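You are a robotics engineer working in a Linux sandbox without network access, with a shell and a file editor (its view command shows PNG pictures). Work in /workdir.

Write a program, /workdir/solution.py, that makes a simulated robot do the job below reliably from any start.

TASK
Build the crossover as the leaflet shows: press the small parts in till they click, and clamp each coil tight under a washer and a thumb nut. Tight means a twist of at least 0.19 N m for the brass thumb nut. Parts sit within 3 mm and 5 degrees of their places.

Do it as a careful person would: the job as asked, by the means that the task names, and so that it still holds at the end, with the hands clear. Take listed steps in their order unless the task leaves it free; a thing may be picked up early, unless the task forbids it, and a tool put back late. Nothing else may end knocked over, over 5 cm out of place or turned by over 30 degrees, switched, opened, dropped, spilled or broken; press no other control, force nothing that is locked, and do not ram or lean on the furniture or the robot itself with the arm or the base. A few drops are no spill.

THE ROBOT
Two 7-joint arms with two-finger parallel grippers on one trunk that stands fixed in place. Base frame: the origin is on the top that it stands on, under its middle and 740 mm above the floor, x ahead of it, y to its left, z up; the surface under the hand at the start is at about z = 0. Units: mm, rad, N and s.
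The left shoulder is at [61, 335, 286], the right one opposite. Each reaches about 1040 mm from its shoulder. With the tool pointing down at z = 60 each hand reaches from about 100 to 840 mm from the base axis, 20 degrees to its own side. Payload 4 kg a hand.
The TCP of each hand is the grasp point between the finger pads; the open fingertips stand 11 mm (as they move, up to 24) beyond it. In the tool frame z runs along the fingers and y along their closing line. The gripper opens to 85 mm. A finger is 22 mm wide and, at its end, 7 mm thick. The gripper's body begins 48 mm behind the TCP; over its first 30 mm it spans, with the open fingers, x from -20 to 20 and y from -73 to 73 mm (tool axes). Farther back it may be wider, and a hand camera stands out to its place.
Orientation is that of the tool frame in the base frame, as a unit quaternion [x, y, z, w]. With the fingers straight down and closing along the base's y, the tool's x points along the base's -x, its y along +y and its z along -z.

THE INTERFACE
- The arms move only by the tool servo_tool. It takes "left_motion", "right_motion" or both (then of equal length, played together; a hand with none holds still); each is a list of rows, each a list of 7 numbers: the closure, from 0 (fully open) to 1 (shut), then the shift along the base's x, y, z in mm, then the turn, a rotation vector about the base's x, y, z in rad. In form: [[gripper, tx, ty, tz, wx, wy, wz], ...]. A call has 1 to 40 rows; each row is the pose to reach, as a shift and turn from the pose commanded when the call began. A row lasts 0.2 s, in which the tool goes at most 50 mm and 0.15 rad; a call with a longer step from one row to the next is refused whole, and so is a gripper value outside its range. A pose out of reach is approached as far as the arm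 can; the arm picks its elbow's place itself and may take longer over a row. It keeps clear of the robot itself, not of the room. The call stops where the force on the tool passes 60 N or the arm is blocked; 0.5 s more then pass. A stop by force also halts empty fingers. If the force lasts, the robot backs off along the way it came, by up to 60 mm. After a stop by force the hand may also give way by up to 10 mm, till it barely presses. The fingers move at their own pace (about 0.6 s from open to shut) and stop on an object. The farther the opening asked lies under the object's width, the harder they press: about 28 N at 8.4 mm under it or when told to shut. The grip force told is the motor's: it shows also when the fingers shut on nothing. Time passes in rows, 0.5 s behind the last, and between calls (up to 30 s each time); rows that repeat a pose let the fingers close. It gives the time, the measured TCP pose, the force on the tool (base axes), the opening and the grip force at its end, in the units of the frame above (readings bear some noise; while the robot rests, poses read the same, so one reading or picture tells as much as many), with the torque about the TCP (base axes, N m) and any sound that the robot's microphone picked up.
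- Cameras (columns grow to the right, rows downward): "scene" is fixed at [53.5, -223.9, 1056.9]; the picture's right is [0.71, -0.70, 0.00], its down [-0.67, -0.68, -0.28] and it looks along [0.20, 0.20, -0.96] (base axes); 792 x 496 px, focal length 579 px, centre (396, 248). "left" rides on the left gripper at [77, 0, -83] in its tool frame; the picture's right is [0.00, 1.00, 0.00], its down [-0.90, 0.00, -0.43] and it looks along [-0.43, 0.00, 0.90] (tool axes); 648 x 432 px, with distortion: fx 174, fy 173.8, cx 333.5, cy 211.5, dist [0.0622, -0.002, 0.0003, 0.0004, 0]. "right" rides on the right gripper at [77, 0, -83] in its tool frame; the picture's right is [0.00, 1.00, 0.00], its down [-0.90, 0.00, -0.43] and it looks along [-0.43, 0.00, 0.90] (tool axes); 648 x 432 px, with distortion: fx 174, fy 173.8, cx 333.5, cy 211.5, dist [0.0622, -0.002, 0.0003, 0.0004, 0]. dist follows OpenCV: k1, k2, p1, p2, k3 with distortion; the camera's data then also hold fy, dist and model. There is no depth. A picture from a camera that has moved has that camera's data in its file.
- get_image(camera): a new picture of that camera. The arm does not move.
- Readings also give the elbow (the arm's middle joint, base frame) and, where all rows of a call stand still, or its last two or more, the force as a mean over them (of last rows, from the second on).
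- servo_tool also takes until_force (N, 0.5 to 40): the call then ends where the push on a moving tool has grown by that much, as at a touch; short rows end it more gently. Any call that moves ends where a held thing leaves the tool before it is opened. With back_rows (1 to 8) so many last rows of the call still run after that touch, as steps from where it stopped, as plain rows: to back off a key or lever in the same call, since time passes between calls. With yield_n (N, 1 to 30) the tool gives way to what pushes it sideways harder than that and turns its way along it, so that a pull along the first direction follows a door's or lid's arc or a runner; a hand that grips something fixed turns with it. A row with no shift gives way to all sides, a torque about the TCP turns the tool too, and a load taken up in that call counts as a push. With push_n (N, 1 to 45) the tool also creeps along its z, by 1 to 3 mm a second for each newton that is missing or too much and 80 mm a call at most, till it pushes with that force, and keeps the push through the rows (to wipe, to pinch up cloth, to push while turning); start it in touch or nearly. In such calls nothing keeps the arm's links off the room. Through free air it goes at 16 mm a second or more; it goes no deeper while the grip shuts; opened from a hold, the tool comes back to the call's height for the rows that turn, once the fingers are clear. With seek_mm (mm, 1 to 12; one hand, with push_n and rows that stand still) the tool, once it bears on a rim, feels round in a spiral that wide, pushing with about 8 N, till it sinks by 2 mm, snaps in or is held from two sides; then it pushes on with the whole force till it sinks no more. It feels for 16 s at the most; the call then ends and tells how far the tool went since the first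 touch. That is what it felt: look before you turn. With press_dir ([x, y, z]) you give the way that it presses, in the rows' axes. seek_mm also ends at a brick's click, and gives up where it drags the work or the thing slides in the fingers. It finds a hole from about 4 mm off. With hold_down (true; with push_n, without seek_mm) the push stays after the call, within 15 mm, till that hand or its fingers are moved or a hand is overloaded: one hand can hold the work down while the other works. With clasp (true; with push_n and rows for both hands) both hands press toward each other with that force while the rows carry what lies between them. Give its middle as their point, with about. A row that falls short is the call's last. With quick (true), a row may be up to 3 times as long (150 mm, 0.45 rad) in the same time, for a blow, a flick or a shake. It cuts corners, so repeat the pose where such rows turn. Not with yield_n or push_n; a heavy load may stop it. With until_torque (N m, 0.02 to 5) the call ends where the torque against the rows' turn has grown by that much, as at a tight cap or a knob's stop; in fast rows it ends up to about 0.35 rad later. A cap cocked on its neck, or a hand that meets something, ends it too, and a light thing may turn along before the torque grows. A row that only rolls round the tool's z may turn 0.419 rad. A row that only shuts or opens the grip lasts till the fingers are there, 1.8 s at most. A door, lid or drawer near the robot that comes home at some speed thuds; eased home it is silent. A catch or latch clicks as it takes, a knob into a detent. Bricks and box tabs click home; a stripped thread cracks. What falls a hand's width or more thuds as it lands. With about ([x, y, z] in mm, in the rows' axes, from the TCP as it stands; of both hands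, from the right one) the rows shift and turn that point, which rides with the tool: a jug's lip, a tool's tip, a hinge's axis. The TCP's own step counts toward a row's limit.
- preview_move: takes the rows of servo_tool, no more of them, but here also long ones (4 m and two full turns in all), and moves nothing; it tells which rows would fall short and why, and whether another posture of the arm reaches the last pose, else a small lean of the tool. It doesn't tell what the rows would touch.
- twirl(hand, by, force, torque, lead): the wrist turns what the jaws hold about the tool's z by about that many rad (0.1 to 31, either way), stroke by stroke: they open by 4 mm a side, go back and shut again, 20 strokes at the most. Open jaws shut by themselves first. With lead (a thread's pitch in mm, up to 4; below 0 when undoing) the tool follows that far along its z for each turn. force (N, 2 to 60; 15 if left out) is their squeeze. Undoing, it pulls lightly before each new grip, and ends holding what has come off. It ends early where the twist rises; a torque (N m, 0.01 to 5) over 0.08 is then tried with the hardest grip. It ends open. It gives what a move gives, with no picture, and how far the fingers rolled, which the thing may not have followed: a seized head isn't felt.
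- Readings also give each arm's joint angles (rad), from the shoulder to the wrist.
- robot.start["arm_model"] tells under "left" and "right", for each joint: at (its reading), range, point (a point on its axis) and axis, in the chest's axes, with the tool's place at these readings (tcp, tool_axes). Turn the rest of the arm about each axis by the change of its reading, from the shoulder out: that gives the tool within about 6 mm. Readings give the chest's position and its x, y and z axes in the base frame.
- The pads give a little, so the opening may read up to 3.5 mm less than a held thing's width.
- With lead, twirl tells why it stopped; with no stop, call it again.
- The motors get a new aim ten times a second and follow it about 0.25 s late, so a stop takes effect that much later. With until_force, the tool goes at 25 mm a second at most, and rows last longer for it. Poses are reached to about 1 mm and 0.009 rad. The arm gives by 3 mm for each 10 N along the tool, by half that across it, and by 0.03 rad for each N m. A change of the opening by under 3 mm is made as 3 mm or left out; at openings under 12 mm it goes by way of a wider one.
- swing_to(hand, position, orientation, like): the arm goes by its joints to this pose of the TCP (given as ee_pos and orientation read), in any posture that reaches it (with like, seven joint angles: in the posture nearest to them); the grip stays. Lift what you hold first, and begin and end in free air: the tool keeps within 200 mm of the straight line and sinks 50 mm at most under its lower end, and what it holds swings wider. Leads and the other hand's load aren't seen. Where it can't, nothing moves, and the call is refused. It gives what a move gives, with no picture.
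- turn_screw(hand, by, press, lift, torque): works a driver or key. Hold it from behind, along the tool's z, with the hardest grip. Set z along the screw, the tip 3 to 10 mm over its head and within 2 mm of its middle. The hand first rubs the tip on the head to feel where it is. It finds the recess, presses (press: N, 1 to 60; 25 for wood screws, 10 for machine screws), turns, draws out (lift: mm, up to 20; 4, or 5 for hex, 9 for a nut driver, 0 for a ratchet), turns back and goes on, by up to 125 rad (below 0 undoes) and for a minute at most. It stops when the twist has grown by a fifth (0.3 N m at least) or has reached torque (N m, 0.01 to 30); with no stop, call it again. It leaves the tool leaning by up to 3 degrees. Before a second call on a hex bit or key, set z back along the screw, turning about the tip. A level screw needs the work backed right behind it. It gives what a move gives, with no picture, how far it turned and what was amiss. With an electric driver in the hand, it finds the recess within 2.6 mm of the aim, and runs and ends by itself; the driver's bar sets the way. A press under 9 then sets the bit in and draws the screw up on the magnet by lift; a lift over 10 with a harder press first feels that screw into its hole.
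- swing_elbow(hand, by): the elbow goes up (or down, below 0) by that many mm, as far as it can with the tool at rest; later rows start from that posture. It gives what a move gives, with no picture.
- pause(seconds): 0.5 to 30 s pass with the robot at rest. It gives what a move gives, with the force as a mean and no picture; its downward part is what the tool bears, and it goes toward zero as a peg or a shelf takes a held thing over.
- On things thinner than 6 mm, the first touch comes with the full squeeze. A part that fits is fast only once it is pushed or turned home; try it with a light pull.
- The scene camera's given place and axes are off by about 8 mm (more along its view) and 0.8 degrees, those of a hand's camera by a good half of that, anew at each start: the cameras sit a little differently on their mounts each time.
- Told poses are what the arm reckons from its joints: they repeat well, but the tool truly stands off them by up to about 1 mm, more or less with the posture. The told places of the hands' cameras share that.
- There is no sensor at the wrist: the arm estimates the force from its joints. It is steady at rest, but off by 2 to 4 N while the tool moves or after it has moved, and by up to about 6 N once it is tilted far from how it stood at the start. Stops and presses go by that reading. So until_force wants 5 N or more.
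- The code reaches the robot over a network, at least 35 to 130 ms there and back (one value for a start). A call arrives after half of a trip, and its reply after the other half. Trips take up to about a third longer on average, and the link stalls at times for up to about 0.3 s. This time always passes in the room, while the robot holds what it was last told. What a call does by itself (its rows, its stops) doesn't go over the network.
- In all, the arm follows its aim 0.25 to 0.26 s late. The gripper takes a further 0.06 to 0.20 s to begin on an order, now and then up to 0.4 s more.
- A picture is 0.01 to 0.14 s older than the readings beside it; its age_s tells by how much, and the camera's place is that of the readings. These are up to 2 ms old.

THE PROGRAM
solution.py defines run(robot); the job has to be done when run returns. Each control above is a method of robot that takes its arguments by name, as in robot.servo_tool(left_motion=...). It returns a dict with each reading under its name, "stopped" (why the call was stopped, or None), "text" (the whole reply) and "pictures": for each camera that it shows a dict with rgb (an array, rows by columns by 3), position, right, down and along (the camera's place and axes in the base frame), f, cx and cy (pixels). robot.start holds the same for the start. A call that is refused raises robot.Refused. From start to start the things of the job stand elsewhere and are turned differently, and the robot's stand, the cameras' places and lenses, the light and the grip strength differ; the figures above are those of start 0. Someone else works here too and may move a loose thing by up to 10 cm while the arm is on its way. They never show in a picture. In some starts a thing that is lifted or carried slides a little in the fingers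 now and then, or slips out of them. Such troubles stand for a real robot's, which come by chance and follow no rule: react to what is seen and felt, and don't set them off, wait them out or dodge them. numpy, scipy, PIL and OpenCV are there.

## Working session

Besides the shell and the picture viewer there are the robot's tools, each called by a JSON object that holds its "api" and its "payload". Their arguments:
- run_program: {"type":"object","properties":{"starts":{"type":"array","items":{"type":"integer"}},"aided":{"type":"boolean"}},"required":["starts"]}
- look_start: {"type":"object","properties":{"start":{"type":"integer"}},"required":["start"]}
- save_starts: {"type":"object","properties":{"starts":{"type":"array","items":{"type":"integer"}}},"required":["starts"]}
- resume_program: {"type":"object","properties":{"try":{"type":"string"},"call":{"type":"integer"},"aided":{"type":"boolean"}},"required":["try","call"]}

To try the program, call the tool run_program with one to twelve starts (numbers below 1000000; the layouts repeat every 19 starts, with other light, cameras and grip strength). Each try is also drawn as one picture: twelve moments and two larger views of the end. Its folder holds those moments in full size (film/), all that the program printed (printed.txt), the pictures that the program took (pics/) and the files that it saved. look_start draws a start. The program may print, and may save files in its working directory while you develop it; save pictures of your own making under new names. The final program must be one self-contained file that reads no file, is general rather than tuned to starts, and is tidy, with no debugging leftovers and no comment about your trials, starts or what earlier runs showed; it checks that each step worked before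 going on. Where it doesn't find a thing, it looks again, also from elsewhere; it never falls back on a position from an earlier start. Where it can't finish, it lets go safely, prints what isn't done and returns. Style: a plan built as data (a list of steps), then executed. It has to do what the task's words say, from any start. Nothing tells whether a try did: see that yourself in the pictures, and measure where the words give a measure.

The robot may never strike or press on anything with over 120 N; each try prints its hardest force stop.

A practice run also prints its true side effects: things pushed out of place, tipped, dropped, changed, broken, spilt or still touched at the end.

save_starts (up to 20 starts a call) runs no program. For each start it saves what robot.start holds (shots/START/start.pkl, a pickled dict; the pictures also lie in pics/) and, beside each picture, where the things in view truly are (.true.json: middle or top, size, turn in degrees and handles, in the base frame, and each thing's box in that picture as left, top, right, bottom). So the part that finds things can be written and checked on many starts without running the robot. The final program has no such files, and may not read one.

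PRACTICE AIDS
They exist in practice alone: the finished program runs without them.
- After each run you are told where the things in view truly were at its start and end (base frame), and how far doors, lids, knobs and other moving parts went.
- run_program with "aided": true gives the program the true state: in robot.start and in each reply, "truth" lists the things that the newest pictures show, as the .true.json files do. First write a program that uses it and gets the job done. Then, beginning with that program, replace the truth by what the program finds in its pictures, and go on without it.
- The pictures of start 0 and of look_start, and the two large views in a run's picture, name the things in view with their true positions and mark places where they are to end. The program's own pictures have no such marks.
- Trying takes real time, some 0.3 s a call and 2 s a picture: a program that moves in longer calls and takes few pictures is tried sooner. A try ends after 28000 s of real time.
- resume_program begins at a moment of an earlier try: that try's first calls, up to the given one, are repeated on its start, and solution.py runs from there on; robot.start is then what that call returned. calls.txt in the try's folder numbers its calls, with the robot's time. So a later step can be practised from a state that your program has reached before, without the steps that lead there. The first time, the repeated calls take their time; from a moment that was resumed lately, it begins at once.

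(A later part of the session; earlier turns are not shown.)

```bash
cd /workdir && cat src/30_arm* src/50_hand*
```

```text
# ---------------------------------------------------------------- the robot's model

FULL_OPENING = 85.0
FINGER_HALF = 11.0
CAMERA_MOUNT = frame((77, 0, -83), spin((0, -1, 0), 0.445) @ spin(UP, np.pi / 2))
ROBOT_SOLIDS = [column_solid(0, 0, 49, 70), box_solid(-130, 70, -29, 29, 93, 68), column_solid(-25, 0, 22, 1200),
                column_solid(60, 330, 48, 340), column_solid(60, -330, 48, 340)]


def fingertip(opening):
    """How far the fingertips stand beyond the TCP; they swing on a 57 mm link."""
    return np.sqrt(57.1 ** 2 - (opening / 2 - 4.9) ** 2) - 32.8


@functools.cache
def hand_balls(opening):
    """Balls that cover the fingers, the gripper, its camera and the wrist, in the tool frame."""
    tip, half = fingertip(opening), opening / 2
    knuckle, elbow = np.array([0, half + 21, tip - 48]), np.array([0, 50 + 0.25 * half, -64 - 0.5 * half])
    links = np.linspace(knuckle, elbow, 4)
    finger = np.vstack([
        with_radius(grid(np.linspace(-11, 11, 6), (half, half + 7), (tip, tip - 7)), 0),
        with_radius(grid((-6, 0, 6), [half + 6], (tip - 15, tip - 23, tip - 31)), 6),
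        with_radius(grid((-10, 10), [half + 8], [tip - 45]), 10),
        with_radius(np.vstack([links + (x, 0, 0) for x in (-5, 5)]), 11)])
    return np.vstack([
        finger, finger * (1, -1, 1, 1),
        with_radius(grid([0], (-25, 0, 25), [-70]), 23),
        with_radius(grid([0], [0], [-122]), 43),
        with_radius(grid([0], [0], (-160, -200, -240, -280, -310)), 49),
        with_radius(grid([-48], (-12, 12), (-87, -111)), 12),
        with_radius(grid((72, 88), (-11, 11), [-95]), 17),
        with_radius(grid([58], (-26, 0, 26), [-152]), 24)])


class Chain:
    """One arm's joints."""
    UPPER_ARM, FOREARM, WRIST = 421, 314, 309

    def __init__(self, start, hand):
        model = start["arm_model"][hand]
        chest = frame(start["chest position"], np.array(start["chest axes"]).T)
        self.zero = np.array(model["at"])
        self.low, self.high = np.array(model["range"]).T
        self.points = np.c_[apply(chest, model["point"]), np.ones(7)]
        self.axes = unit(np.array(model["axis"]) @ chest[:3, :3].T)
        self.twists = np.zeros((7, 4, 4))
        self.twists[:, :3, :3] = np.cross(np.eye(3), self.axes[:, None])
        self.twists[:, :3, 3] = np.cross(self.points[:, :3], self.axes)
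        self.tool = chest @ frame(model["tcp"], np.array(model["tool_axes"]).T)
        self.shoulder = np.r_[self.points[0, :2], self.points[1, 2]]

    def forward(self, angles):
        """The tool frame, the joints' places and the joints' axes."""
        turns = (angles - self.zero)[:, None, None]
        links = np.eye(4) + np.sin(turns) * self.twists + (1 - np.cos(turns)) * (self.twists @ self.twists)
        links = np.array(list(itertools.accumulate(links, np.matmul)))
        places = (links @ self.points[..., None])[:, :3, 0]
        return links[-1] @ self.tool, places, (links[:, :3, :3] @ self.axes[..., None])[..., 0]

    def allows(self, angles):
        """Whether the joints keep off their limits, and the elbow and the wrist aren't straight."""
        inside = (angles > self.low + 0.06) & (angles < self.high - 0.06)
        return inside.all() and angles[3] > 0.35 and abs(angles[5]) > 0.12

    def reach(self, angles, target):
        """The angles for a nearby tool frame, with the least joint motion; None if there are none."""
        for _ in range(8):
            tool, places, axes = self.forward(angles)
            miss = np.concatenate([(target[:3, 3] - tool[:3, 3]) / 300, turn_between(tool[:3, :3], target[:3, :3])])
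            if np.abs(miss).max() < 0.004:
                return angles if self.allows(angles) else None
            jacobian = np.hstack([np.cross(axes, tool[:3, 3] - places) / 300, axes])
            change = jacobian @ np.linalg.solve(jacobian.T @ jacobian + 1e-5 * np.eye(6), miss)
            if np.abs(change).max() > 0.5:
                return None
            angles = angles + change
        return None

    def rough_postures(self, pose):
        """Nearly the angles for a pose with the elbow on top, the wrist either way round."""
        tool = tool_frame(pose)
        way = tool[:3, 3] - self.WRIST * tool[:3, 2] - self.shoulder
        span, upper, fore = np.linalg.norm(way), self.UPPER_ARM, self.FOREARM
        if not 262 < span < 722:
            return []
        lean = np.arccos(way[2] / span) - np.arccos((upper ** 2 + span ** 2 - fore ** 2) / (2 * upper * span))
        bend = np.arccos((span ** 2 - upper ** 2 - fore ** 2) / (2 * upper * fore))
        arm = [heading(way) * self.axes[0, 2], lean, 0, bend]
        straight, _, axes = self.forward(np.r_[arm, 0, 0, 0])
        basis = np.array([np.cross(axes[5], axes[4]), axes[5], axes[4]])
        turn = basis @ tool[:3, :3] @ straight[:3, :3].T @ basis.T
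        twist, roll = heading(turn[:, 2]), np.arctan2(turn[2, 1], -turn[2, 0]) * np.sign(axes[4] @ axes[6])
        flex = np.arccos(np.clip(turn[2, 2], -1, 1))
        return [np.r_[arm, wrap(twist + flip), flex * np.cos(flip), wrap(roll + flip)] for flip in (0, np.pi)]

    def postures(self, pose):
        found = [self.reach(angles, tool_frame(pose)) for angles in self.rough_postures(pose)
                 if self.allows(angles) and abs(angles[4]) < 2.3]
        return [angles for angles in found if angles is not None]

    def upright(self, like, radius, height):
        """The posture with the fingers down at this radius and height, its first and last joints as given."""
        angles = self.rough_postures(np.r_[self.shoulder[:2] + (radius, 0), height, 0, 0, 0])[0]
        return np.r_[like[0], angles[1:6], like[6]]

    def link_balls(self, places):
        """Balls along the upper arm's outer half and the forearm."""
        shares = np.linspace(0, 1, 5)[:, None]
        return with_radius(np.vstack([places[a] + shares * (places[b] - places[a]) for a, b in ((2, 3), (3, 5))]), 62)

    def balls(self, angles):
        """Balls that cover the arm and its hand."""
        tool, places, _ = self.forward(angles)
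        hand = [[0, 0, -20, 65], [0, 0, -70, 78], [50, 0, -110, 65], *hand_balls(0)[hand_balls(0)[:, 3] > 40]]
        return np.vstack([self.link_balls(places), moved_balls(np.array(hand), tool)])
# ---------------------------------------------------------------- driving a hand

SWING_STAGE = np.array([1.2, 1.2, 1.2, 1.2, 1.6, 1.2, 3.2])


class Trouble(Exception):
    """Something didn't work this time; the step may be tried again, after a look at where."""

    def __init__(self, what, where=None):
        super().__init__(what)
        self.where = where


class Refusal(Trouble):
    """The robot refused a call, and nothing moved."""


class Hand:
    """One arm with its gripper and camera. The rig holds the newest readings."""

    def __init__(self, rig, name):
        self.rig, self.name = rig, name
        self.side = 1 if name == "left" else -1
        self.chain = Chain(rig.readings, name)
        self.aim_opening(self.opening)
        self.aim = self.tool  # the frame from which the next rows count
        self.mount = CAMERA_MOUNT
        self.board = None    # the board's frame as this arm reckons it
        self.part = None     # what it holds
        self.held = None     # that part's frame in the tool frame
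        self.berth = None    # its posture while the other hand works

    def reading(self, what):
        return self.rig.readings[f"{self.name}_{what}"]

    @property
    def tool(self):
        return frame(self.reading("ee_pos"), Rotation.from_quat(self.reading("orientation")).as_matrix())

    @property
    def pose(self):
        return tool_pose(self.tool)

    @property
    def angles(self):
        return np.array(self.reading("joint angles"))

    @property
    def opening(self):
        return self.reading("grip_width")

    @property
    def other(self):
        return next(hand for hand in self.rig.hands if hand is not self)

    @property
    def parked(self):
        return self.berth is not None and np.linalg.norm(self.tool - self.chain.forward(self.berth)[0]) < 15

    def look(self):
        picture = self.rig.robot.get_image(camera=self.name)["pictures"][self.name]
        return View(picture, self.tool[:3, 3], self.opening, self.mount)

    def call(self, control, target=None, **arguments):
        """Calls a control that moves this hand; rows count from its target, or from where it stopped."""
        reply = self.rig.call(control, **arguments)
        self.aim = self.tool if reply["stopped"] or target is None else target
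        return reply

    def servo(self, poses, **options):
        targets = [tool_frame(pose) for pose in poses]
        rows = [[self.closure, *(target[:3, 3] - self.aim[:3, 3]).tolist(),
                 *turn_between(self.aim[:3, :3], target[:3, :3]).tolist()] for target in targets]
        return self.call("servo_tool", targets[-1], **{f"{self.name}_motion": rows}, **options)

    def rows_to(self, pose, step):
        start = tool_pose(self.aim)
        poses = between([start, facing_like(pose, start)], step)
        return [poses[first:first + 20] for first in range(0, len(poses), 20)]

    def check(self, reply):
        if reply["stopped"]:
            raise Trouble(f"the {self.name} hand stopped: {reply['stopped']}")

    def go(self, pose, step=22.0):
        """Goes straight to a pose through free air."""
        for _ in range(3):
            for poses in self.rows_to(pose, step):
                self.check(self.servo(poses))
            if np.linalg.norm(self.pose[:3] - pose[:3]) < 1.3:
                return
            self.aim = self.tool
        if np.linalg.norm(self.pose[:3] - pose[:3]) > 4:
            raise Trouble(f"the {self.name} hand fell short")

    def swing(self, angles, tool=None):
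        """Goes by the joints to a posture, in stages that keep it on the straight line between the angles."""
        count = 1 + int(np.abs((angles - self.angles) / SWING_STAGE).max())
        stages = np.linspace(self.angles, angles, 1 + count)[1:]
        targets = [self.chain.forward(stage)[0] for stage in stages]
        targets[-1] = targets[-1] if tool is None else tool
        for stage, target in zip(stages, targets):
            try:
                reply = self.call("swing_to", target, hand=self.name, position=target[:3, 3].tolist(),
                                  orientation=Rotation.from_matrix(target[:3, :3]).as_quat().tolist(),
                                  like=stage.tolist())
            except Refusal:
                for step in np.linspace(self.angles, stage, 7)[1:-1]:
                    self.go(tool_pose(self.chain.forward(step)[0]))
                self.go(tool_pose(target))
            else:
                self.check(reply)

    def drive(self, route, opening=None):
        """Follows a route; an empty hand may take another opening once it has risen."""
        if route.rise[2] > self.pose[2] + 1:
            self.go(route.rise)
        if opening is not None:
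            self.set_opening(opening)
        for angles in route.postures[:-1]:
            self.swing(angles)
        self.swing(route.postures[-1], tool_frame(route.above))
        if route.goal[2] < route.above[2] - 1:
            self.go(route.goal)

    def feel_to(self, pose, force=10, step=4.0):
        """Goes to a nearby pose but stops at a touch; tells whether it touched."""
        return any(self.servo(poses, until_force=force)["stopped"] for poses in self.rows_to(pose, step))

    def aim_opening(self, opening):
        """Sets the opening that the next rows ask for."""
        self.closure = float(np.clip(1 - opening / FULL_OPENING, 0, 1))

    def set_opening(self, opening):
        self.aim_opening(opening)
        self.servo([tool_pose(self.aim)])


class Rig:
    def __init__(self, robot):
        self.robot, self.readings = robot, robot.start
        self.sounds = []
        self.hands = [Hand(self, name) for name in ("left", "right")]

    def call(self, control, **arguments):
        try:
            self.readings = getattr(self.robot, control)(**arguments)
        except self.robot.Refused as refusal:
            raise Refusal(f"{control} was refused: {refusal}") from None
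        self.sounds.append(str(self.readings.get("heard", "")))
        return self.readings

    def heard(self, *words):
        """Whether such a sound came since the sounds were last cleared."""
        return any(word in sound for word in words for sound in self.sounds)
```

```bash
cd /workdir && cat src/60_plan*
```

```text
# ---------------------------------------------------------------- planning

# A route rises straight to a pose, swings through some postures to above its goal and comes straight down.
Route = namedtuple("Route", "rise postures above goal arrival")
Grasp = namedtuple("Grasp", "pose held width opening rank")
Move = namedtuple("Move", "hand part grasp route rest")   # rest: where it is laid down first, if at all
HOVER = 36
SWING_LEVEL = 72
DETOURS = [(380, 170), (300, 230), (480, 200), (300, 340), (420, 340)]   # radius and height
LEVERS = np.array([600, 600, 300, 500, 300, 330, 90])
GRASP_TILTS = (0, -0.3, 0.3, -0.6, 0.6, -0.8, 0.75, -0.92, -1.04)
GRASP_SHIFTS = (0, 4, -4, 7.5, -7.5)
RESTING_TILTS = (-1.1, 0.8)
BENCH_TOP = np.array([[0.0, 0.0, 1.0, 0.0]])


class Space:
    """The room that one hand has among some obstacles, with a given opening and load."""

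    def __init__(self, hand, obstacles, opening, kind=None, held=None):
        self.hand, self.obstacles = hand, obstacles
        self.balls = hand_balls(opening)
        if kind is not None:
            self.balls = np.vstack([self.balls, moved_balls(part_balls(kind), held)])

    def gap(self, pose):
        return self.obstacles.clearance(moved_balls(self.balls, tool_frame(pose)))

    def follow(self, angles, start, end, margin):
        """The angles after a straight move; None if the arm can't make it or comes too near something."""
        chain = self.hand.chain
        for pose in between([start, end]):
            angles = chain.reach(angles, tool_frame(pose))
            if angles is None or self.gap(pose) < margin:
                return None
        return angles if self.obstacles.clearance(chain.link_balls(chain.forward(angles)[1])) > 10 else None

    def posture_gap(self, angles):
        tool, places, _ = self.hand.chain.forward(angles)
        return self.obstacles.clearance(np.vstack([moved_balls(self.balls, tool), self.hand.chain.link_balls(places)]))

    def can_swing(self, start, end):
        """Whether the straight line between two postures keeps clear and doesn't dip."""
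        margin = min(16, self.posture_gap(start) - 1.5, self.posture_gap(end) - 1.5)
        line = np.linspace(start, end, 3 + int(np.abs(end - start) @ LEVERS / 30))
        heights = [self.hand.chain.forward(angles)[0][2, 3] for angles in (start, end, *line[2::5])]
        return (margin > 2 and min(heights) > min(heights[:2]) - 25
                and all(self.posture_gap(angles) > margin for angles in (*line[4::8], *line)))

    def aloft(self, pose):
        """Poses near this one from which a swing may begin: with the hand and its load above all parts, if it can be."""
        balls = moved_balls(self.balls, tool_frame(pose))
        up = max(0, SWING_LEVEL - (balls[:, 2] - balls[:, 3]).min())
        return [raised(pose, up), backed(pose, up / np.cos(pose[4])), raised(pose, up + 50), backed(pose, 50), pose]

    def ways(self, start, end):
        """Postures to go through between two others, the shortest ways first."""
        yield [end]
        middle = (start + end) / 2
        for stops in ([middle], [start, end], [start], [end], [start, np.r_[middle[:6], start[6]], end],
                      [start, np.r_[middle[:6], start[6]], np.r_[middle[:6], end[6]], end]):
            for radius, height in DETOURS:
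                yield [self.hand.chain.upright(stop, radius, height) for stop in stops] + [end]

    def endings(self, goal, onward):
        """The poses and postures from which the hand can come straight to a goal, and go on from there."""
        for above in self.aloft(goal):
            found = []
            for angles in self.hand.chain.postures(above):
                after = self.follow(angles, above, goal, min(4, self.gap(goal) - 1))
                if after is not None and onward(after) is not None:
                    found.append((above, angles, after))
            if found:
                return found
        return []

    def route(self, start, angles, goal, onward=lambda angles: angles, endings=None):
        """A free way from a pose and its angles to a goal; None if there is none."""
        endings = sorted(endings or self.endings(goal, onward), key=lambda end: np.abs(end[1] - angles).sum())
        for (above, end, arrival), rise in itertools.product(endings, self.aloft(start)):
            first = angles if np.allclose(rise, start) else self.follow(angles, start, rise, min(4, self.gap(start) - 1))
            for postures in self.ways(first, end) if first is not None else ():
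                if all(self.can_swing(*leg) for leg in zip([first] + postures, postures)):
                    return Route(rise, postures, above, goal, arrival)
        return None


def in_reach(hand, pose):
    return any(map(hand.chain.allows, hand.chain.rough_postures(pose)))


def grip_lines(kind):
    """Where the jaws may close on a part: the line and its middle in the part's frame, the width and a cost."""
    middle = np.zeros(3)
    if kind.shape == "disc":
        return [(line, middle, kind.size[0], 0) for line in ring(1, 0, 16)[:8]] + [(UP, middle, kind.size[2], 0)]
    lines = [(line, middle, width, 0) for line, width in zip(np.eye(3), kind.size)]
    if 0 < kind.pitch < 2 * FINGER_HALF:
        lines[2] = (UP, -UP * PIN_LENGTH / 2, kind.size[2] + PIN_LENGTH, 3)
    return lines


def grasp_poses(part):
    """Each way to set the pads on a part as it lies: the tool's pose, the part's width and a cost."""
    kind, rotation = part.kind, part.place[:3, :3]
    heights = apply(part.place, body_points(kind))[:, 2]
    lowest = heights.min() + 1.8
    round_axis = {"tube": rotation[:, 0], "disc": rotation[:, 2], "block": UP}[kind.shape]
    for line, middle, width, cost in grip_lines(kind):
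        closing, middle = rotation @ line, apply(part.place, middle)
        if abs(closing[2]) > 0.45:
            continue
        curved = abs(round_axis[2]) < 0.7 and abs(round_axis @ closing) < 0.5
        if curved:
            lows = [middle[2] - kind.size[1] / 2 + kind.grip]
        else:
            lows = [max(lowest, heights.max() - min(kind.size) + kind.grip), middle[2] + 1]
        for sign, tilt, low in itertools.product((1, -1), GRASP_TILTS, lows):
            if low > heights.max() - 4.5 or kind.pitch and line[2] and abs(tilt) > 0.6:
                continue
            pose = np.array([0, 0, 0, heading(sign * closing) - np.pi / 2, tilt, np.arcsin(sign * closing[2])])
            tips = grid((-FINGER_HALF, FINGER_HALF), (-width / 2, width / 2), [fingertip(width)])
            tips = apply(tool_frame(pose), tips)
            pose[:2] = (middle - tips.mean(axis=0) + level(pose[3]) * FINGER_HALF * np.cos(tilt) * tilt)[:2]
            pose[2] = max(low - curved * 2 * FINGER_HALF * abs(np.sin(tilt)), lowest) - tips[:, 2].min()
            yield pose, width, cost + 2 * (low > lows[0]) + abs(tilt) * (2 if curved else 1)


def grasp_gap(hand, obstacles, pose, width, opening):
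    """The room round the hand as it comes down open and as it shuts."""
    gaps = [Space(hand, obstacles, opening).gap(raised(pose, up)) for up in (0, HOVER / 2, HOVER)]
    return min(gaps + [Space(hand, obstacles, width).gap(pose)])


def centred(held, planned):
    """A part's frame in the hand once the jaws have squared it and drawn it to their middle."""
    turn = turn_between(planned[:3, :3], held[:3, :3])[1]
    return frame((held[0, 3], planned[1, 3], held[2, 3]), spin((0, 1, 0), turn) @ planned[:3, :3])


def tool_poses_at(place, kind, held, tilts):
    """The tool's poses that bring a held part to a place, with the hand level and tilted within limits."""
    poses = []
    for symmetry in symmetries(kind):
        tool = place @ symmetry @ inverse(held)
        if tool[2, 2] < -0.3 and abs(tool[2, 1]) < 0.06:
            poses.append(tool_pose(tool))
    return [pose for pose in poses if tilts[0] <= pose[4] <= tilts[1]]


def seat_poses(step, board, held):
    if step.kind.shape == "tube" and abs(held[1, 0]) > 0.5 or step.kind.pitch and abs(held[1, 2]) > 0.5:
        return []
    tilts = (-0.1, 0.72) if step.kind.pitch else (-0.07, 0.07)
    return tool_poses_at(board @ frame(step.seat), step.kind, held, tilts)


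def seat_hover(step):
    """How far over its seat a part clears the fitting."""
    lowest = step.seat[2] + outer_points(step.kind)[:, 2].min()
    return FITTING_TOPS[step.fitting] + 7 - lowest


def resting_place(kind, x, y, yaw):
    if kind.shape == "block":
        return level_frame(x, y, kind.size[1] / 2, yaw) @ frame((0, 0, 0), spin((1, 0, 0), np.pi / 2))
    return level_frame(x, y, kind.size[2] / 2, yaw)


class Planner:
    """Chooses the hand, the grasp and, for a part that lies awkwardly, a better place to lay it."""

    def __init__(self, rig, world):
        self.rig, self.world = rig, world

    def obstacles(self, hand, without=None, fitting="", more=(BENCH_TOP,)):
        """The other arm counts at its berth, since it goes there first."""
        return Obstacles(self.world.solids(without, fitting) + list(more), hand.other.chain.balls(hand.other.berth))

    def grasps(self, hand, part, without, wanted):
        """The wanted grasps that are in reach and have room, the best first."""
        obstacles, found = self.obstacles(hand, without, more=()), []
        for middle, width, cost in grasp_poses(part):
            balls = moved_balls(hand_balls(width), tool_frame(middle))
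            if (balls[:, 2] - balls[:, 3] * 1.1).min() < 1 or not in_reach(hand, middle):
                continue
            for aside in GRASP_SHIFTS:
                pose = np.r_[middle[:3] + aside * np.cos(middle[4]) * level(middle[3]), middle[3:]]
                held = inverse(tool_frame(pose)) @ part.place
                if not wanted(held):
                    break
                gap, play = max((min(grasp_gap(hand, obstacles, pose, width, width + play), play / 2), play)
                                for play in (14, 10, 7, 5))
                if gap > 1.2:
                    rank = min(gap, 5) - cost - 0.25 * abs(aside) - 0.1 * abs(wrap(pose[3] - hand.pose[3]))
                    found.append(Grasp(pose, held, width, width + play, rank))
                if gap > 4 or gap < -9:
                    break
        return sorted(found, key=lambda grasp: -grasp.rank)

    def delivery(self, hand, part, held, width, start, angles, goals, hover, fitting=""):
        """The first goal to which the held part can be carried and lowered, with the route to above it."""
        carrying = Space(hand, self.obstacles(hand, part), width, part.kind, held)
        leaving = Space(hand, self.obstacles(hand, part, fitting), width + 8)

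        def effort(goal):
            return min((np.abs(end - angles).sum() + 1.2 * abs(end[6]) for end in hand.chain.rough_postures(goal)
                        if hand.chain.allows(end)), default=np.inf)

        for goal in sorted(goals, key=effort):
            over = raised(goal, hover)
            if in_reach(hand, goal) and min(leaving.gap(goal), carrying.gap(over) - 2) > 1:
                route = carrying.route(start, angles, over, lambda end: leaving.follow(end, over, raised(goal, -1), -1))
                if route:
                    return goal, route
        return None

    def approach(self, hand, part, without, grasp):
        """The route to the hover pose of a grasp that the arm can come down to; None if there is none."""
        space = Space(hand, self.obstacles(hand, without, more=(part.solid(), BENCH_TOP)), grasp.opening)
        hover = raised(grasp.pose, HOVER)
        return space.route(hand.pose, hand.angles, hover, lambda end: space.follow(end, hover, grasp.pose, -np.inf))

    def hands_for(self, part):
        return sorted(self.rig.hands, key=lambda hand: 60 * hand.parked - hand.side * part.middle[1])

    def direct_move(self, step, part, without, least_rank, tries=4):
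        for hand in self.hands_for(part):
            def goals(held):
                return [pose for pose in seat_poses(step, hand.board, held) if in_reach(hand, pose)]

            for grasp in self.grasps(hand, part, without, goals)[:tries]:
                route = grasp.rank >= least_rank and self.approach(hand, part, without, grasp)
                if route and self.delivery(hand, without, grasp.held, grasp.width, route.goal, route.arrival,
                                           goals(grasp.held), seat_hover(step), step.fitting):
                    return Move(hand, part, grasp, route, None)
        return None

    def free_places(self, part):
        """Places on the bare bench with room round them, the nearest first."""
        spots = apply(self.world.board, grid(np.arange(-360, 361, 40), np.arange(-330, 91, 40), [12]))
        obstacles = Obstacles(self.world.solids(part))
        spots = [spot for spot in spots if obstacles.clearance(np.r_[spot, 0][None]) > part.kind.size[0] / 2 + 24]
        spots.sort(key=lambda spot: np.linalg.norm(spot - part.middle) + 0.5 * np.linalg.norm(spot - (220, 0, 0)))
        yaws = {"disc": 1, "tube": 2, "block": 12}[part.kind.shape]
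        turn = np.pi / 2 if part.kind.shape == "tube" else np.pi / 6
        return [resting_place(part.kind, *spot[:2], k * turn) for spot in spots for k in range(yaws)]

    def resting_move(self, step, part):
        grasps = [(hand, grasp) for hand in self.hands_for(part)
                  for grasp in self.grasps(hand, part, part, lambda held: True)]
        grasps.sort(key=lambda pair: -pair[1].rank)
        places = self.free_places(part)

        @functools.cache
        def good(index):
            return self.direct_move(step, Part(part.kind, places[index]), part, 3, tries=2) is not None

        routes = ((hand, grasp, self.approach(hand, part, part, grasp)) for hand, grasp in grasps)
        for hand, grasp, route in itertools.islice((entry for entry in routes if entry[2]), 10):
            for index, place in enumerate(places):
                goals = [goal for goal in tool_poses_at(place, part.kind, grasp.held, RESTING_TILTS) if in_reach(hand, goal)]
                if goals and good(index) and self.delivery(hand, part, grasp.held, grasp.width, route.goal,
                                                           route.arrival, goals, HOVER):
                    return Move(hand, part, grasp, route, place)
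        return None

    def choose(self, step):
        parts = sorted(self.world.loose(step.kind),
                       key=lambda part: np.linalg.norm(part.middle - apply(self.world.board, step.seat)))
        ways = [lambda part: self.direct_move(step, part, part, 1.5),
                lambda part: self.resting_move(step, part),
                lambda part: self.direct_move(step, part, part, -5)]
        for way, part in itertools.product(ways, parts):
            move = way(part)
            if move:
                return move
        raise Trouble(f"there is no safe way to take the {step.kind.name}")
```

```bash
cd /workdir && cat dev.py xtruth.py xlog.py xaid.py xres.py mkres.py build.sh; ls runs; ls shots/0 shots/0/pics
```

```text
import pickle,cv2,numpy as np,json,glob,sys,os
import core
from core import *
np.set_printoptions(suppress=True,linewidth=180,precision=2)
exec(open('/workdir/xtruth.py').read())
KIND={s.kind.name:s.kind for s in PLAN}
def load(run):
    L=pickle.load(open(f'/workdir/runs/{run}/log.pkl','rb'))
    files=[f for f in sorted(glob.glob(f'/workdir/runs/{run}/pics/*.png'),key=lambda f:int(os.path.basename(f).split('_')[0])) if not os.path.basename(f).startswith('000')]
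    files=files[len(files)-len(L['views']):]
    vs=[]
    for d,f in zip(L['views'],files):
        assert d['hand'] in f,(d['hand'],f)
        v=View.__new__(View); v.__dict__.update(d); v.file=f; v.rgb=cv2.imread(f)[...,::-1].astype(np.float32); v.mount=L['cal'][d['hand']][0]; v.board=L['cal'][d['hand']][1]; vs.append(v)
    return L,vs
def bgr(v): return np.ascontiguousarray(v.rgb[...,::-1].clip(0,255).astype(np.uint8))
def sheet(ims,cols,out='v/a.png'):
    H=max(i.shape[0] for i in ims);W=max(i.shape[1] for i in ims)
    ims=[cv2.copyMakeBorder(i,0,H-i.shape[0],0,W-i.shape[1],0) for i in ims]
    while len(ims)%cols: ims.append(np.zeros_like(ims[0]))
    cv2.imwrite(out,np.vstack([np.hstack(ims[i:i+cols]) for i in range(0,len(ims),cols)]))
def crop(v,point,half=50,sc=3,marks=(),text=''):
    c=v.project(np.array(point,float)); M=np.array([[-sc,0,sc*(c[0]+half)],[0,-sc,sc*(c[1]+half)]])
    im=cv2.warpAffine(bgr(v),M,(2*half*sc,2*half*sc),flags=cv2.INTER_CUBIC)
    for pts,col in marks:
        for p in (pts if np.shape(pts)[-1]==2 else v.project(pts)).reshape(-1,2): cv2.circle(im,tuple(int(round(x*16)) for x in M@np.r_[p,1]),12,col,-1,cv2.LINE_AA,4)
    for k,t in enumerate(text.split('\n')): cv2.putText(im,t,(2,12+13*k),0,.42,(0,255,255),1)
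    return im
def ray(v,px):
    K=np.array([[v.focal[0],0,v.centre[0]],[0,v.focal[1],v.centre[1]],[0,0,1]])
    u=cv2.undistortPointsIter(np.array([[px]],float),K,v.dist,None,None,(3,50,1e-9))[0,0]
    d=(v.tool@v.mount)[:3,:3]@np.r_[u,1]; return d/np.linalg.norm(d)
def tri(vs,pxs):
    A=np.zeros((3,3));b=np.zeros(3)
    for v,p in zip(vs,pxs):
        d=ray(v,p);M=np.eye(3)-np.outer(d,d);A+=M;b+=M@v.eye
    x=np.linalg.solve(A,b); return x,[np.round(v.project(x)-p,1).tolist() for v,p in zip(vs,pxs)]

KINDS={'blue cap':BLUE,'yellow cap':YELLOW,'red cap':RED,'fuse':FUSE,'resistor':RESISTOR,'plug':PLUG,'large copper':LARGE_COIL,'small copper':SMALL_COIL,'clamp washer':WASHER,'thumb nut':NUT}
def kind_of(o): return next((k for n,k in KINDS.items() if n in o['name']),None)
def truth_part(o):
    k=kind_of(o); c=np.array(o['centre']); y=np.radians(o['yaw'])
    if k.shape=='block':
        P=level_frame(*c,y)@frame((0,0,0),spin((1,0,0),np.radians(o['tilt'])))@frame((0,0,4))
        if abs(o['tilt']-90)<3: P[2,3]=round((c[2]-k.size[1]/2)/12)*12+k.size[1]/2
    else:
        P=level_frame(*c,y); h=k.size[2]/2; z=round((c[2]-h)/12)*12+h
        if abs(z-c[2])<.8: P[2,3]=z
        elif k.shape=='tube' and c[2]-h<11: P=P@frame((0,0,0),spin((0,1,0),-np.radians(o['tilt'])))
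    return Part(k,P)

# ---- logging of every view, for offline work
import pickle, sys, time as _time
np.set_printoptions(suppress=True, linewidth=200, precision=2)
LOG = dict(views=[], notes=[])
_look = Hand.look
def _logged_look(self):
    reply = self.rig.robot.get_image(camera=self.name)
    v = View(reply["pictures"][self.name], self.tool[:3, 3], self.opening, self.mount)
    v.truth = reply.get("truth"); v.index = len(LOG['views']) + 1
    d = {k: x for k, x in vars(v).items() if k != 'rgb'}
    b = BUILDER[0]
    d.update(hand=self.name, caller=sys._getframe(1).f_code.co_name, part=self.part and self.part.kind.name, held=self.held, time=self.rig.readings['time'],
             board=self.board, step=STEP[0], parts=b.world and [(p.kind.name, p.place.copy(), p.fitting) for p in b.world.parts],
             other=self.other.angles, angles=self.angles)
    LOG['views'].append(d)
    return v
Hand.look = _logged_look
BUILDER, STEP = [None], [None]
_init = Builder.__init__
def _init2(self, robot):
    _init(self, robot); BUILDER[0] = self
Builder.__init__ = _init2
_do = Builder.do
def _do2(self, step):
    STEP[0] = PLAN.index(step); print(f"-- {STEP[0]} {step.kind.name} t={self.rig.readings['time']:.0f} view {len(LOG['views'])} call {_N[0]}"); _do(self, step)
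Builder.do = _do2
_pick = Builder.pick
def _pick2(self, move):
    print(f"   pick {move.hand.name} at {move.part.middle.round(0)} yaw/tilt {move.grasp.pose[3:5]} w {move.grasp.width} rank {move.grasp.rank:.1f} rest {None if move.rest is None else move.rest[:2, 3].round(0)}")
    return _pick(self, move)
Builder.pick = _pick2
_run = run
def run(robot):
    t0 = _time.time()
    try:
        _run(robot)
    finally:
        b = BUILDER[0]
        LOG['cal'] = {h.name: (h.mount, h.board) for h in b.rig.hands}
        LOG['leaflet'] = b.world and b.world.leaflet
        LOG['start'] = {k: v for k, v in robot.start.items() if k != 'pictures'}
        pickle.dump(LOG, open('log.pkl', 'wb'))
        print('real', round(_time.time() - t0), 's; sounds', [s for s in b.rig.sounds if s not in ('', 'None')][-5:])
_TR = open('trace.txt', 'w'); _N = [0]
_call = Rig.call
def _call2(self, control, **a):
    _N[0] += 1; _t = _time.time()
    try: r = _call(self, control, **a)
    except Trouble as e:
        print(_N[0], control, 'REFUSED', e, file=_TR, flush=True); raise
    h = next(x for x in self.hands if a.get('hand') == x.name or f'{x.name}_motion' in a)
    f = sys._getframe(1); chain = []
    while f and len(chain) < 6: chain.append(f.f_code.co_name); f = f.f_back
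    rows = a.get(f'{h.name}_motion')
    print(_N[0], f"{r['time']:.1f}", f'[{_time.time() - _t:.1f}]', h.name[0], '<'.join(c for c in chain if c[0] not in '_<' and c not in ('call', 'servo')), rows and (len(rows), np.array(rows[-1])), {k: v for k, v in a.items() if k in ('until_force', 'push_n', 'seek_mm', 'until_torque')} or '',
          '->', h.pose, 'w', h.opening, 'F', h.reading('contact_force'), 'Tz', h.reading('wrist_torque')[2], r['stopped'] or '', r.get('heard') or '',
          {k: v for k, v in r.items() if k not in KNOWN and 'mean' not in k and 'allow' not in k} or '', file=_TR, flush=True)
    return r
KNOWN = {f'{h}_{k}' for h in ('left', 'right') for k in ('ee_pos', 'orientation', 'contact_force', 'wrist_torque', 'grip_width', 'grasp_force', 'joint angles', 'elbow')} | {'time', 'stopped', 'text', 'pictures', 'truth', 'chest position', 'chest axes', 'heard'}
Rig.call = _call2
_look2 = Hand.look
def _logged_look2(self):
    _N[0] += 1; v = _look2(self); LOG['views'][-1].update(call=_N[0], caller=sys._getframe(1).f_code.co_name); return v
Hand.look = _logged_look2

def _truths(views): return [o for v in views for o in (v.truth['things'] if isinstance(v.truth, dict) else v.truth or [])]
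def find_leaflet(world, views):
    lf = [o for o in _truths(views) if o['name'] == 'leaflet' and abs(apply(inverse(world.board), o['centre'])[0]) < 200]
    return level_frame(*lf[0]['centre'][:2], 0, np.radians(lf[0]['yaw']))
def update_parts(world, views):
    for o in _truths(views):
        if kind_of(o):
            p = truth_part(o)
            if all(np.linalg.norm(q.middle - p.middle) > 6 for q in world.parts): world.parts.append(p)
def _near(kind, middle, view):
    c = [truth_part(o) for o in _truths([view]) if kind_of(o) == kind]
    return min(c, key=lambda p: np.linalg.norm(p.middle - middle), default=None)
def measure_part(world, part, view):
    p = _near(part.kind, part.middle, view)
    if p is None or np.linalg.norm(p.middle - part.middle) > 15:
        print('   not there', p and p.middle); return False
    part.place = min((p.place @ s for s in symmetries(part.kind) + ([] if part.kind.shape == 'block' else [frame((0, 0, 0), np.diag([-1., -1, 1]))])), key=lambda m: np.abs(m - part.place).sum())
    if part.kind.shape == 'disc': part.place = frame(p.middle, part.place[:3, :3] if False else _KEEP[0][:3, :3])
    return True
_mp = measure_part; _KEEP = [None]
def measure_part(world, part, view):
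    _KEEP[0] = part.place; return _mp(world, part, view)
def measure_held(hand, view, first=False):
    m = (hand.tool @ hand.held)[:3, 3]
    o = min([o for o in _truths([view]) if kind_of(o) == hand.part.kind], key=lambda o: np.linalg.norm(o['centre'] - m), default=None)
    if o:
        c = apply(hand.tool @ hand.held, [0, 0, -4 if hand.part.kind.pitch else 0]); d = o['centre'] - c
        print('   held off', d, 'yaw', o['yaw'], 'tilt', o['tilt'], 'w', hand.opening)
        if np.linalg.norm(d) > 1.6: return inverse(hand.tool) @ frame(d) @ hand.tool @ hand.held
    return hand.held
def is_seated(part, view):
    o = min([o for o in _truths([view]) if kind_of(o) == part.kind], key=lambda o: np.linalg.norm(o['centre'] - part.middle), default=None)
    print('   seated', o and (o['centre'] - part.middle, o['yaw'], o['tilt']), [s for s in BUILDER[0].rig.sounds if s not in ('', 'None')])
    return True

def resume_builder(robot, log):
    robot.start.setdefault('arm_model', log['arm_model'])
    b = Builder(robot)
    for h in b.rig.hands: h.mount, h.board = log['cal'][h.name]
    b.world = World(b.rig.hands[0].board); b.planner = Planner(b.rig, b.world)
    for h in b.rig.hands: b.choose_berth(h)
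    b.world.leaflet, b.world.leaflet_half = log['leaflet'], LEAFLET_HALF + 3
    kinds = {s.kind.name: s.kind for s in PLAN}
    for name, place, fitting in log['parts']:
        p = Part(kinds[name], place); p.fitting = fitting; b.world.parts.append(p)
    return b
def _run(robot):
    b = resume_builder(robot, STATE)
    try:
        for step in PLAN[STATE['step']:]: b.do(step)
    except Trouble as t: print('Stopped', t)
    b.stand_clear()
"""mkres.py RUN CALL: writes xstate.py, the state of a run at its first picture from that call on"""
import pickle,sys,base64
L=pickle.load(open(f'runs/{sys.argv[1]}/log.pkl','rb')); call=int(sys.argv[2])
v=[v for v in L['views'] if v.get('call',0)>call][0]
d=dict(arm_model=L['start']['arm_model'],cal=L['cal'],leaflet=L['leaflet'],parts=v['parts'],step=v['step'],call=call)
print('from view at call',v.get('call'),'step',v['step'],v['caller'])
open('xstate.py','w').write(f"\nimport pickle,base64\nSTATE = pickle.loads(base64.b64decode({base64.b64encode(pickle.dumps(d))!r}))\n_N[0] = STATE['call']\n")
#!/bin/bash
# build.sh [extra files...]: solution.py = the sources, then the extras
cd /workdir; cat src/[0-9]*.py > core.py; cat core.py "$@" > solution.py; python3 -c "import ast;ast.parse(open('solution.py').read())"
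002_start0
003_start0
004_start0
005_start0
006_start0
007_start0
008_start0
009_start0
010_start0
011_start0
012_start0
013_start0
014_start0
015_start0
015_start1
016_start1
017_start1
018_start1
019_start1
020_start1
021_start1
shots/0:
pics
start.pkl

shots/0/pics:
000_left.json
000_left.png
000_left.true.json
000_right.json
000_right.png
000_right.true.json
000_scene.json
000_scene.png
000_scene.true.json
```

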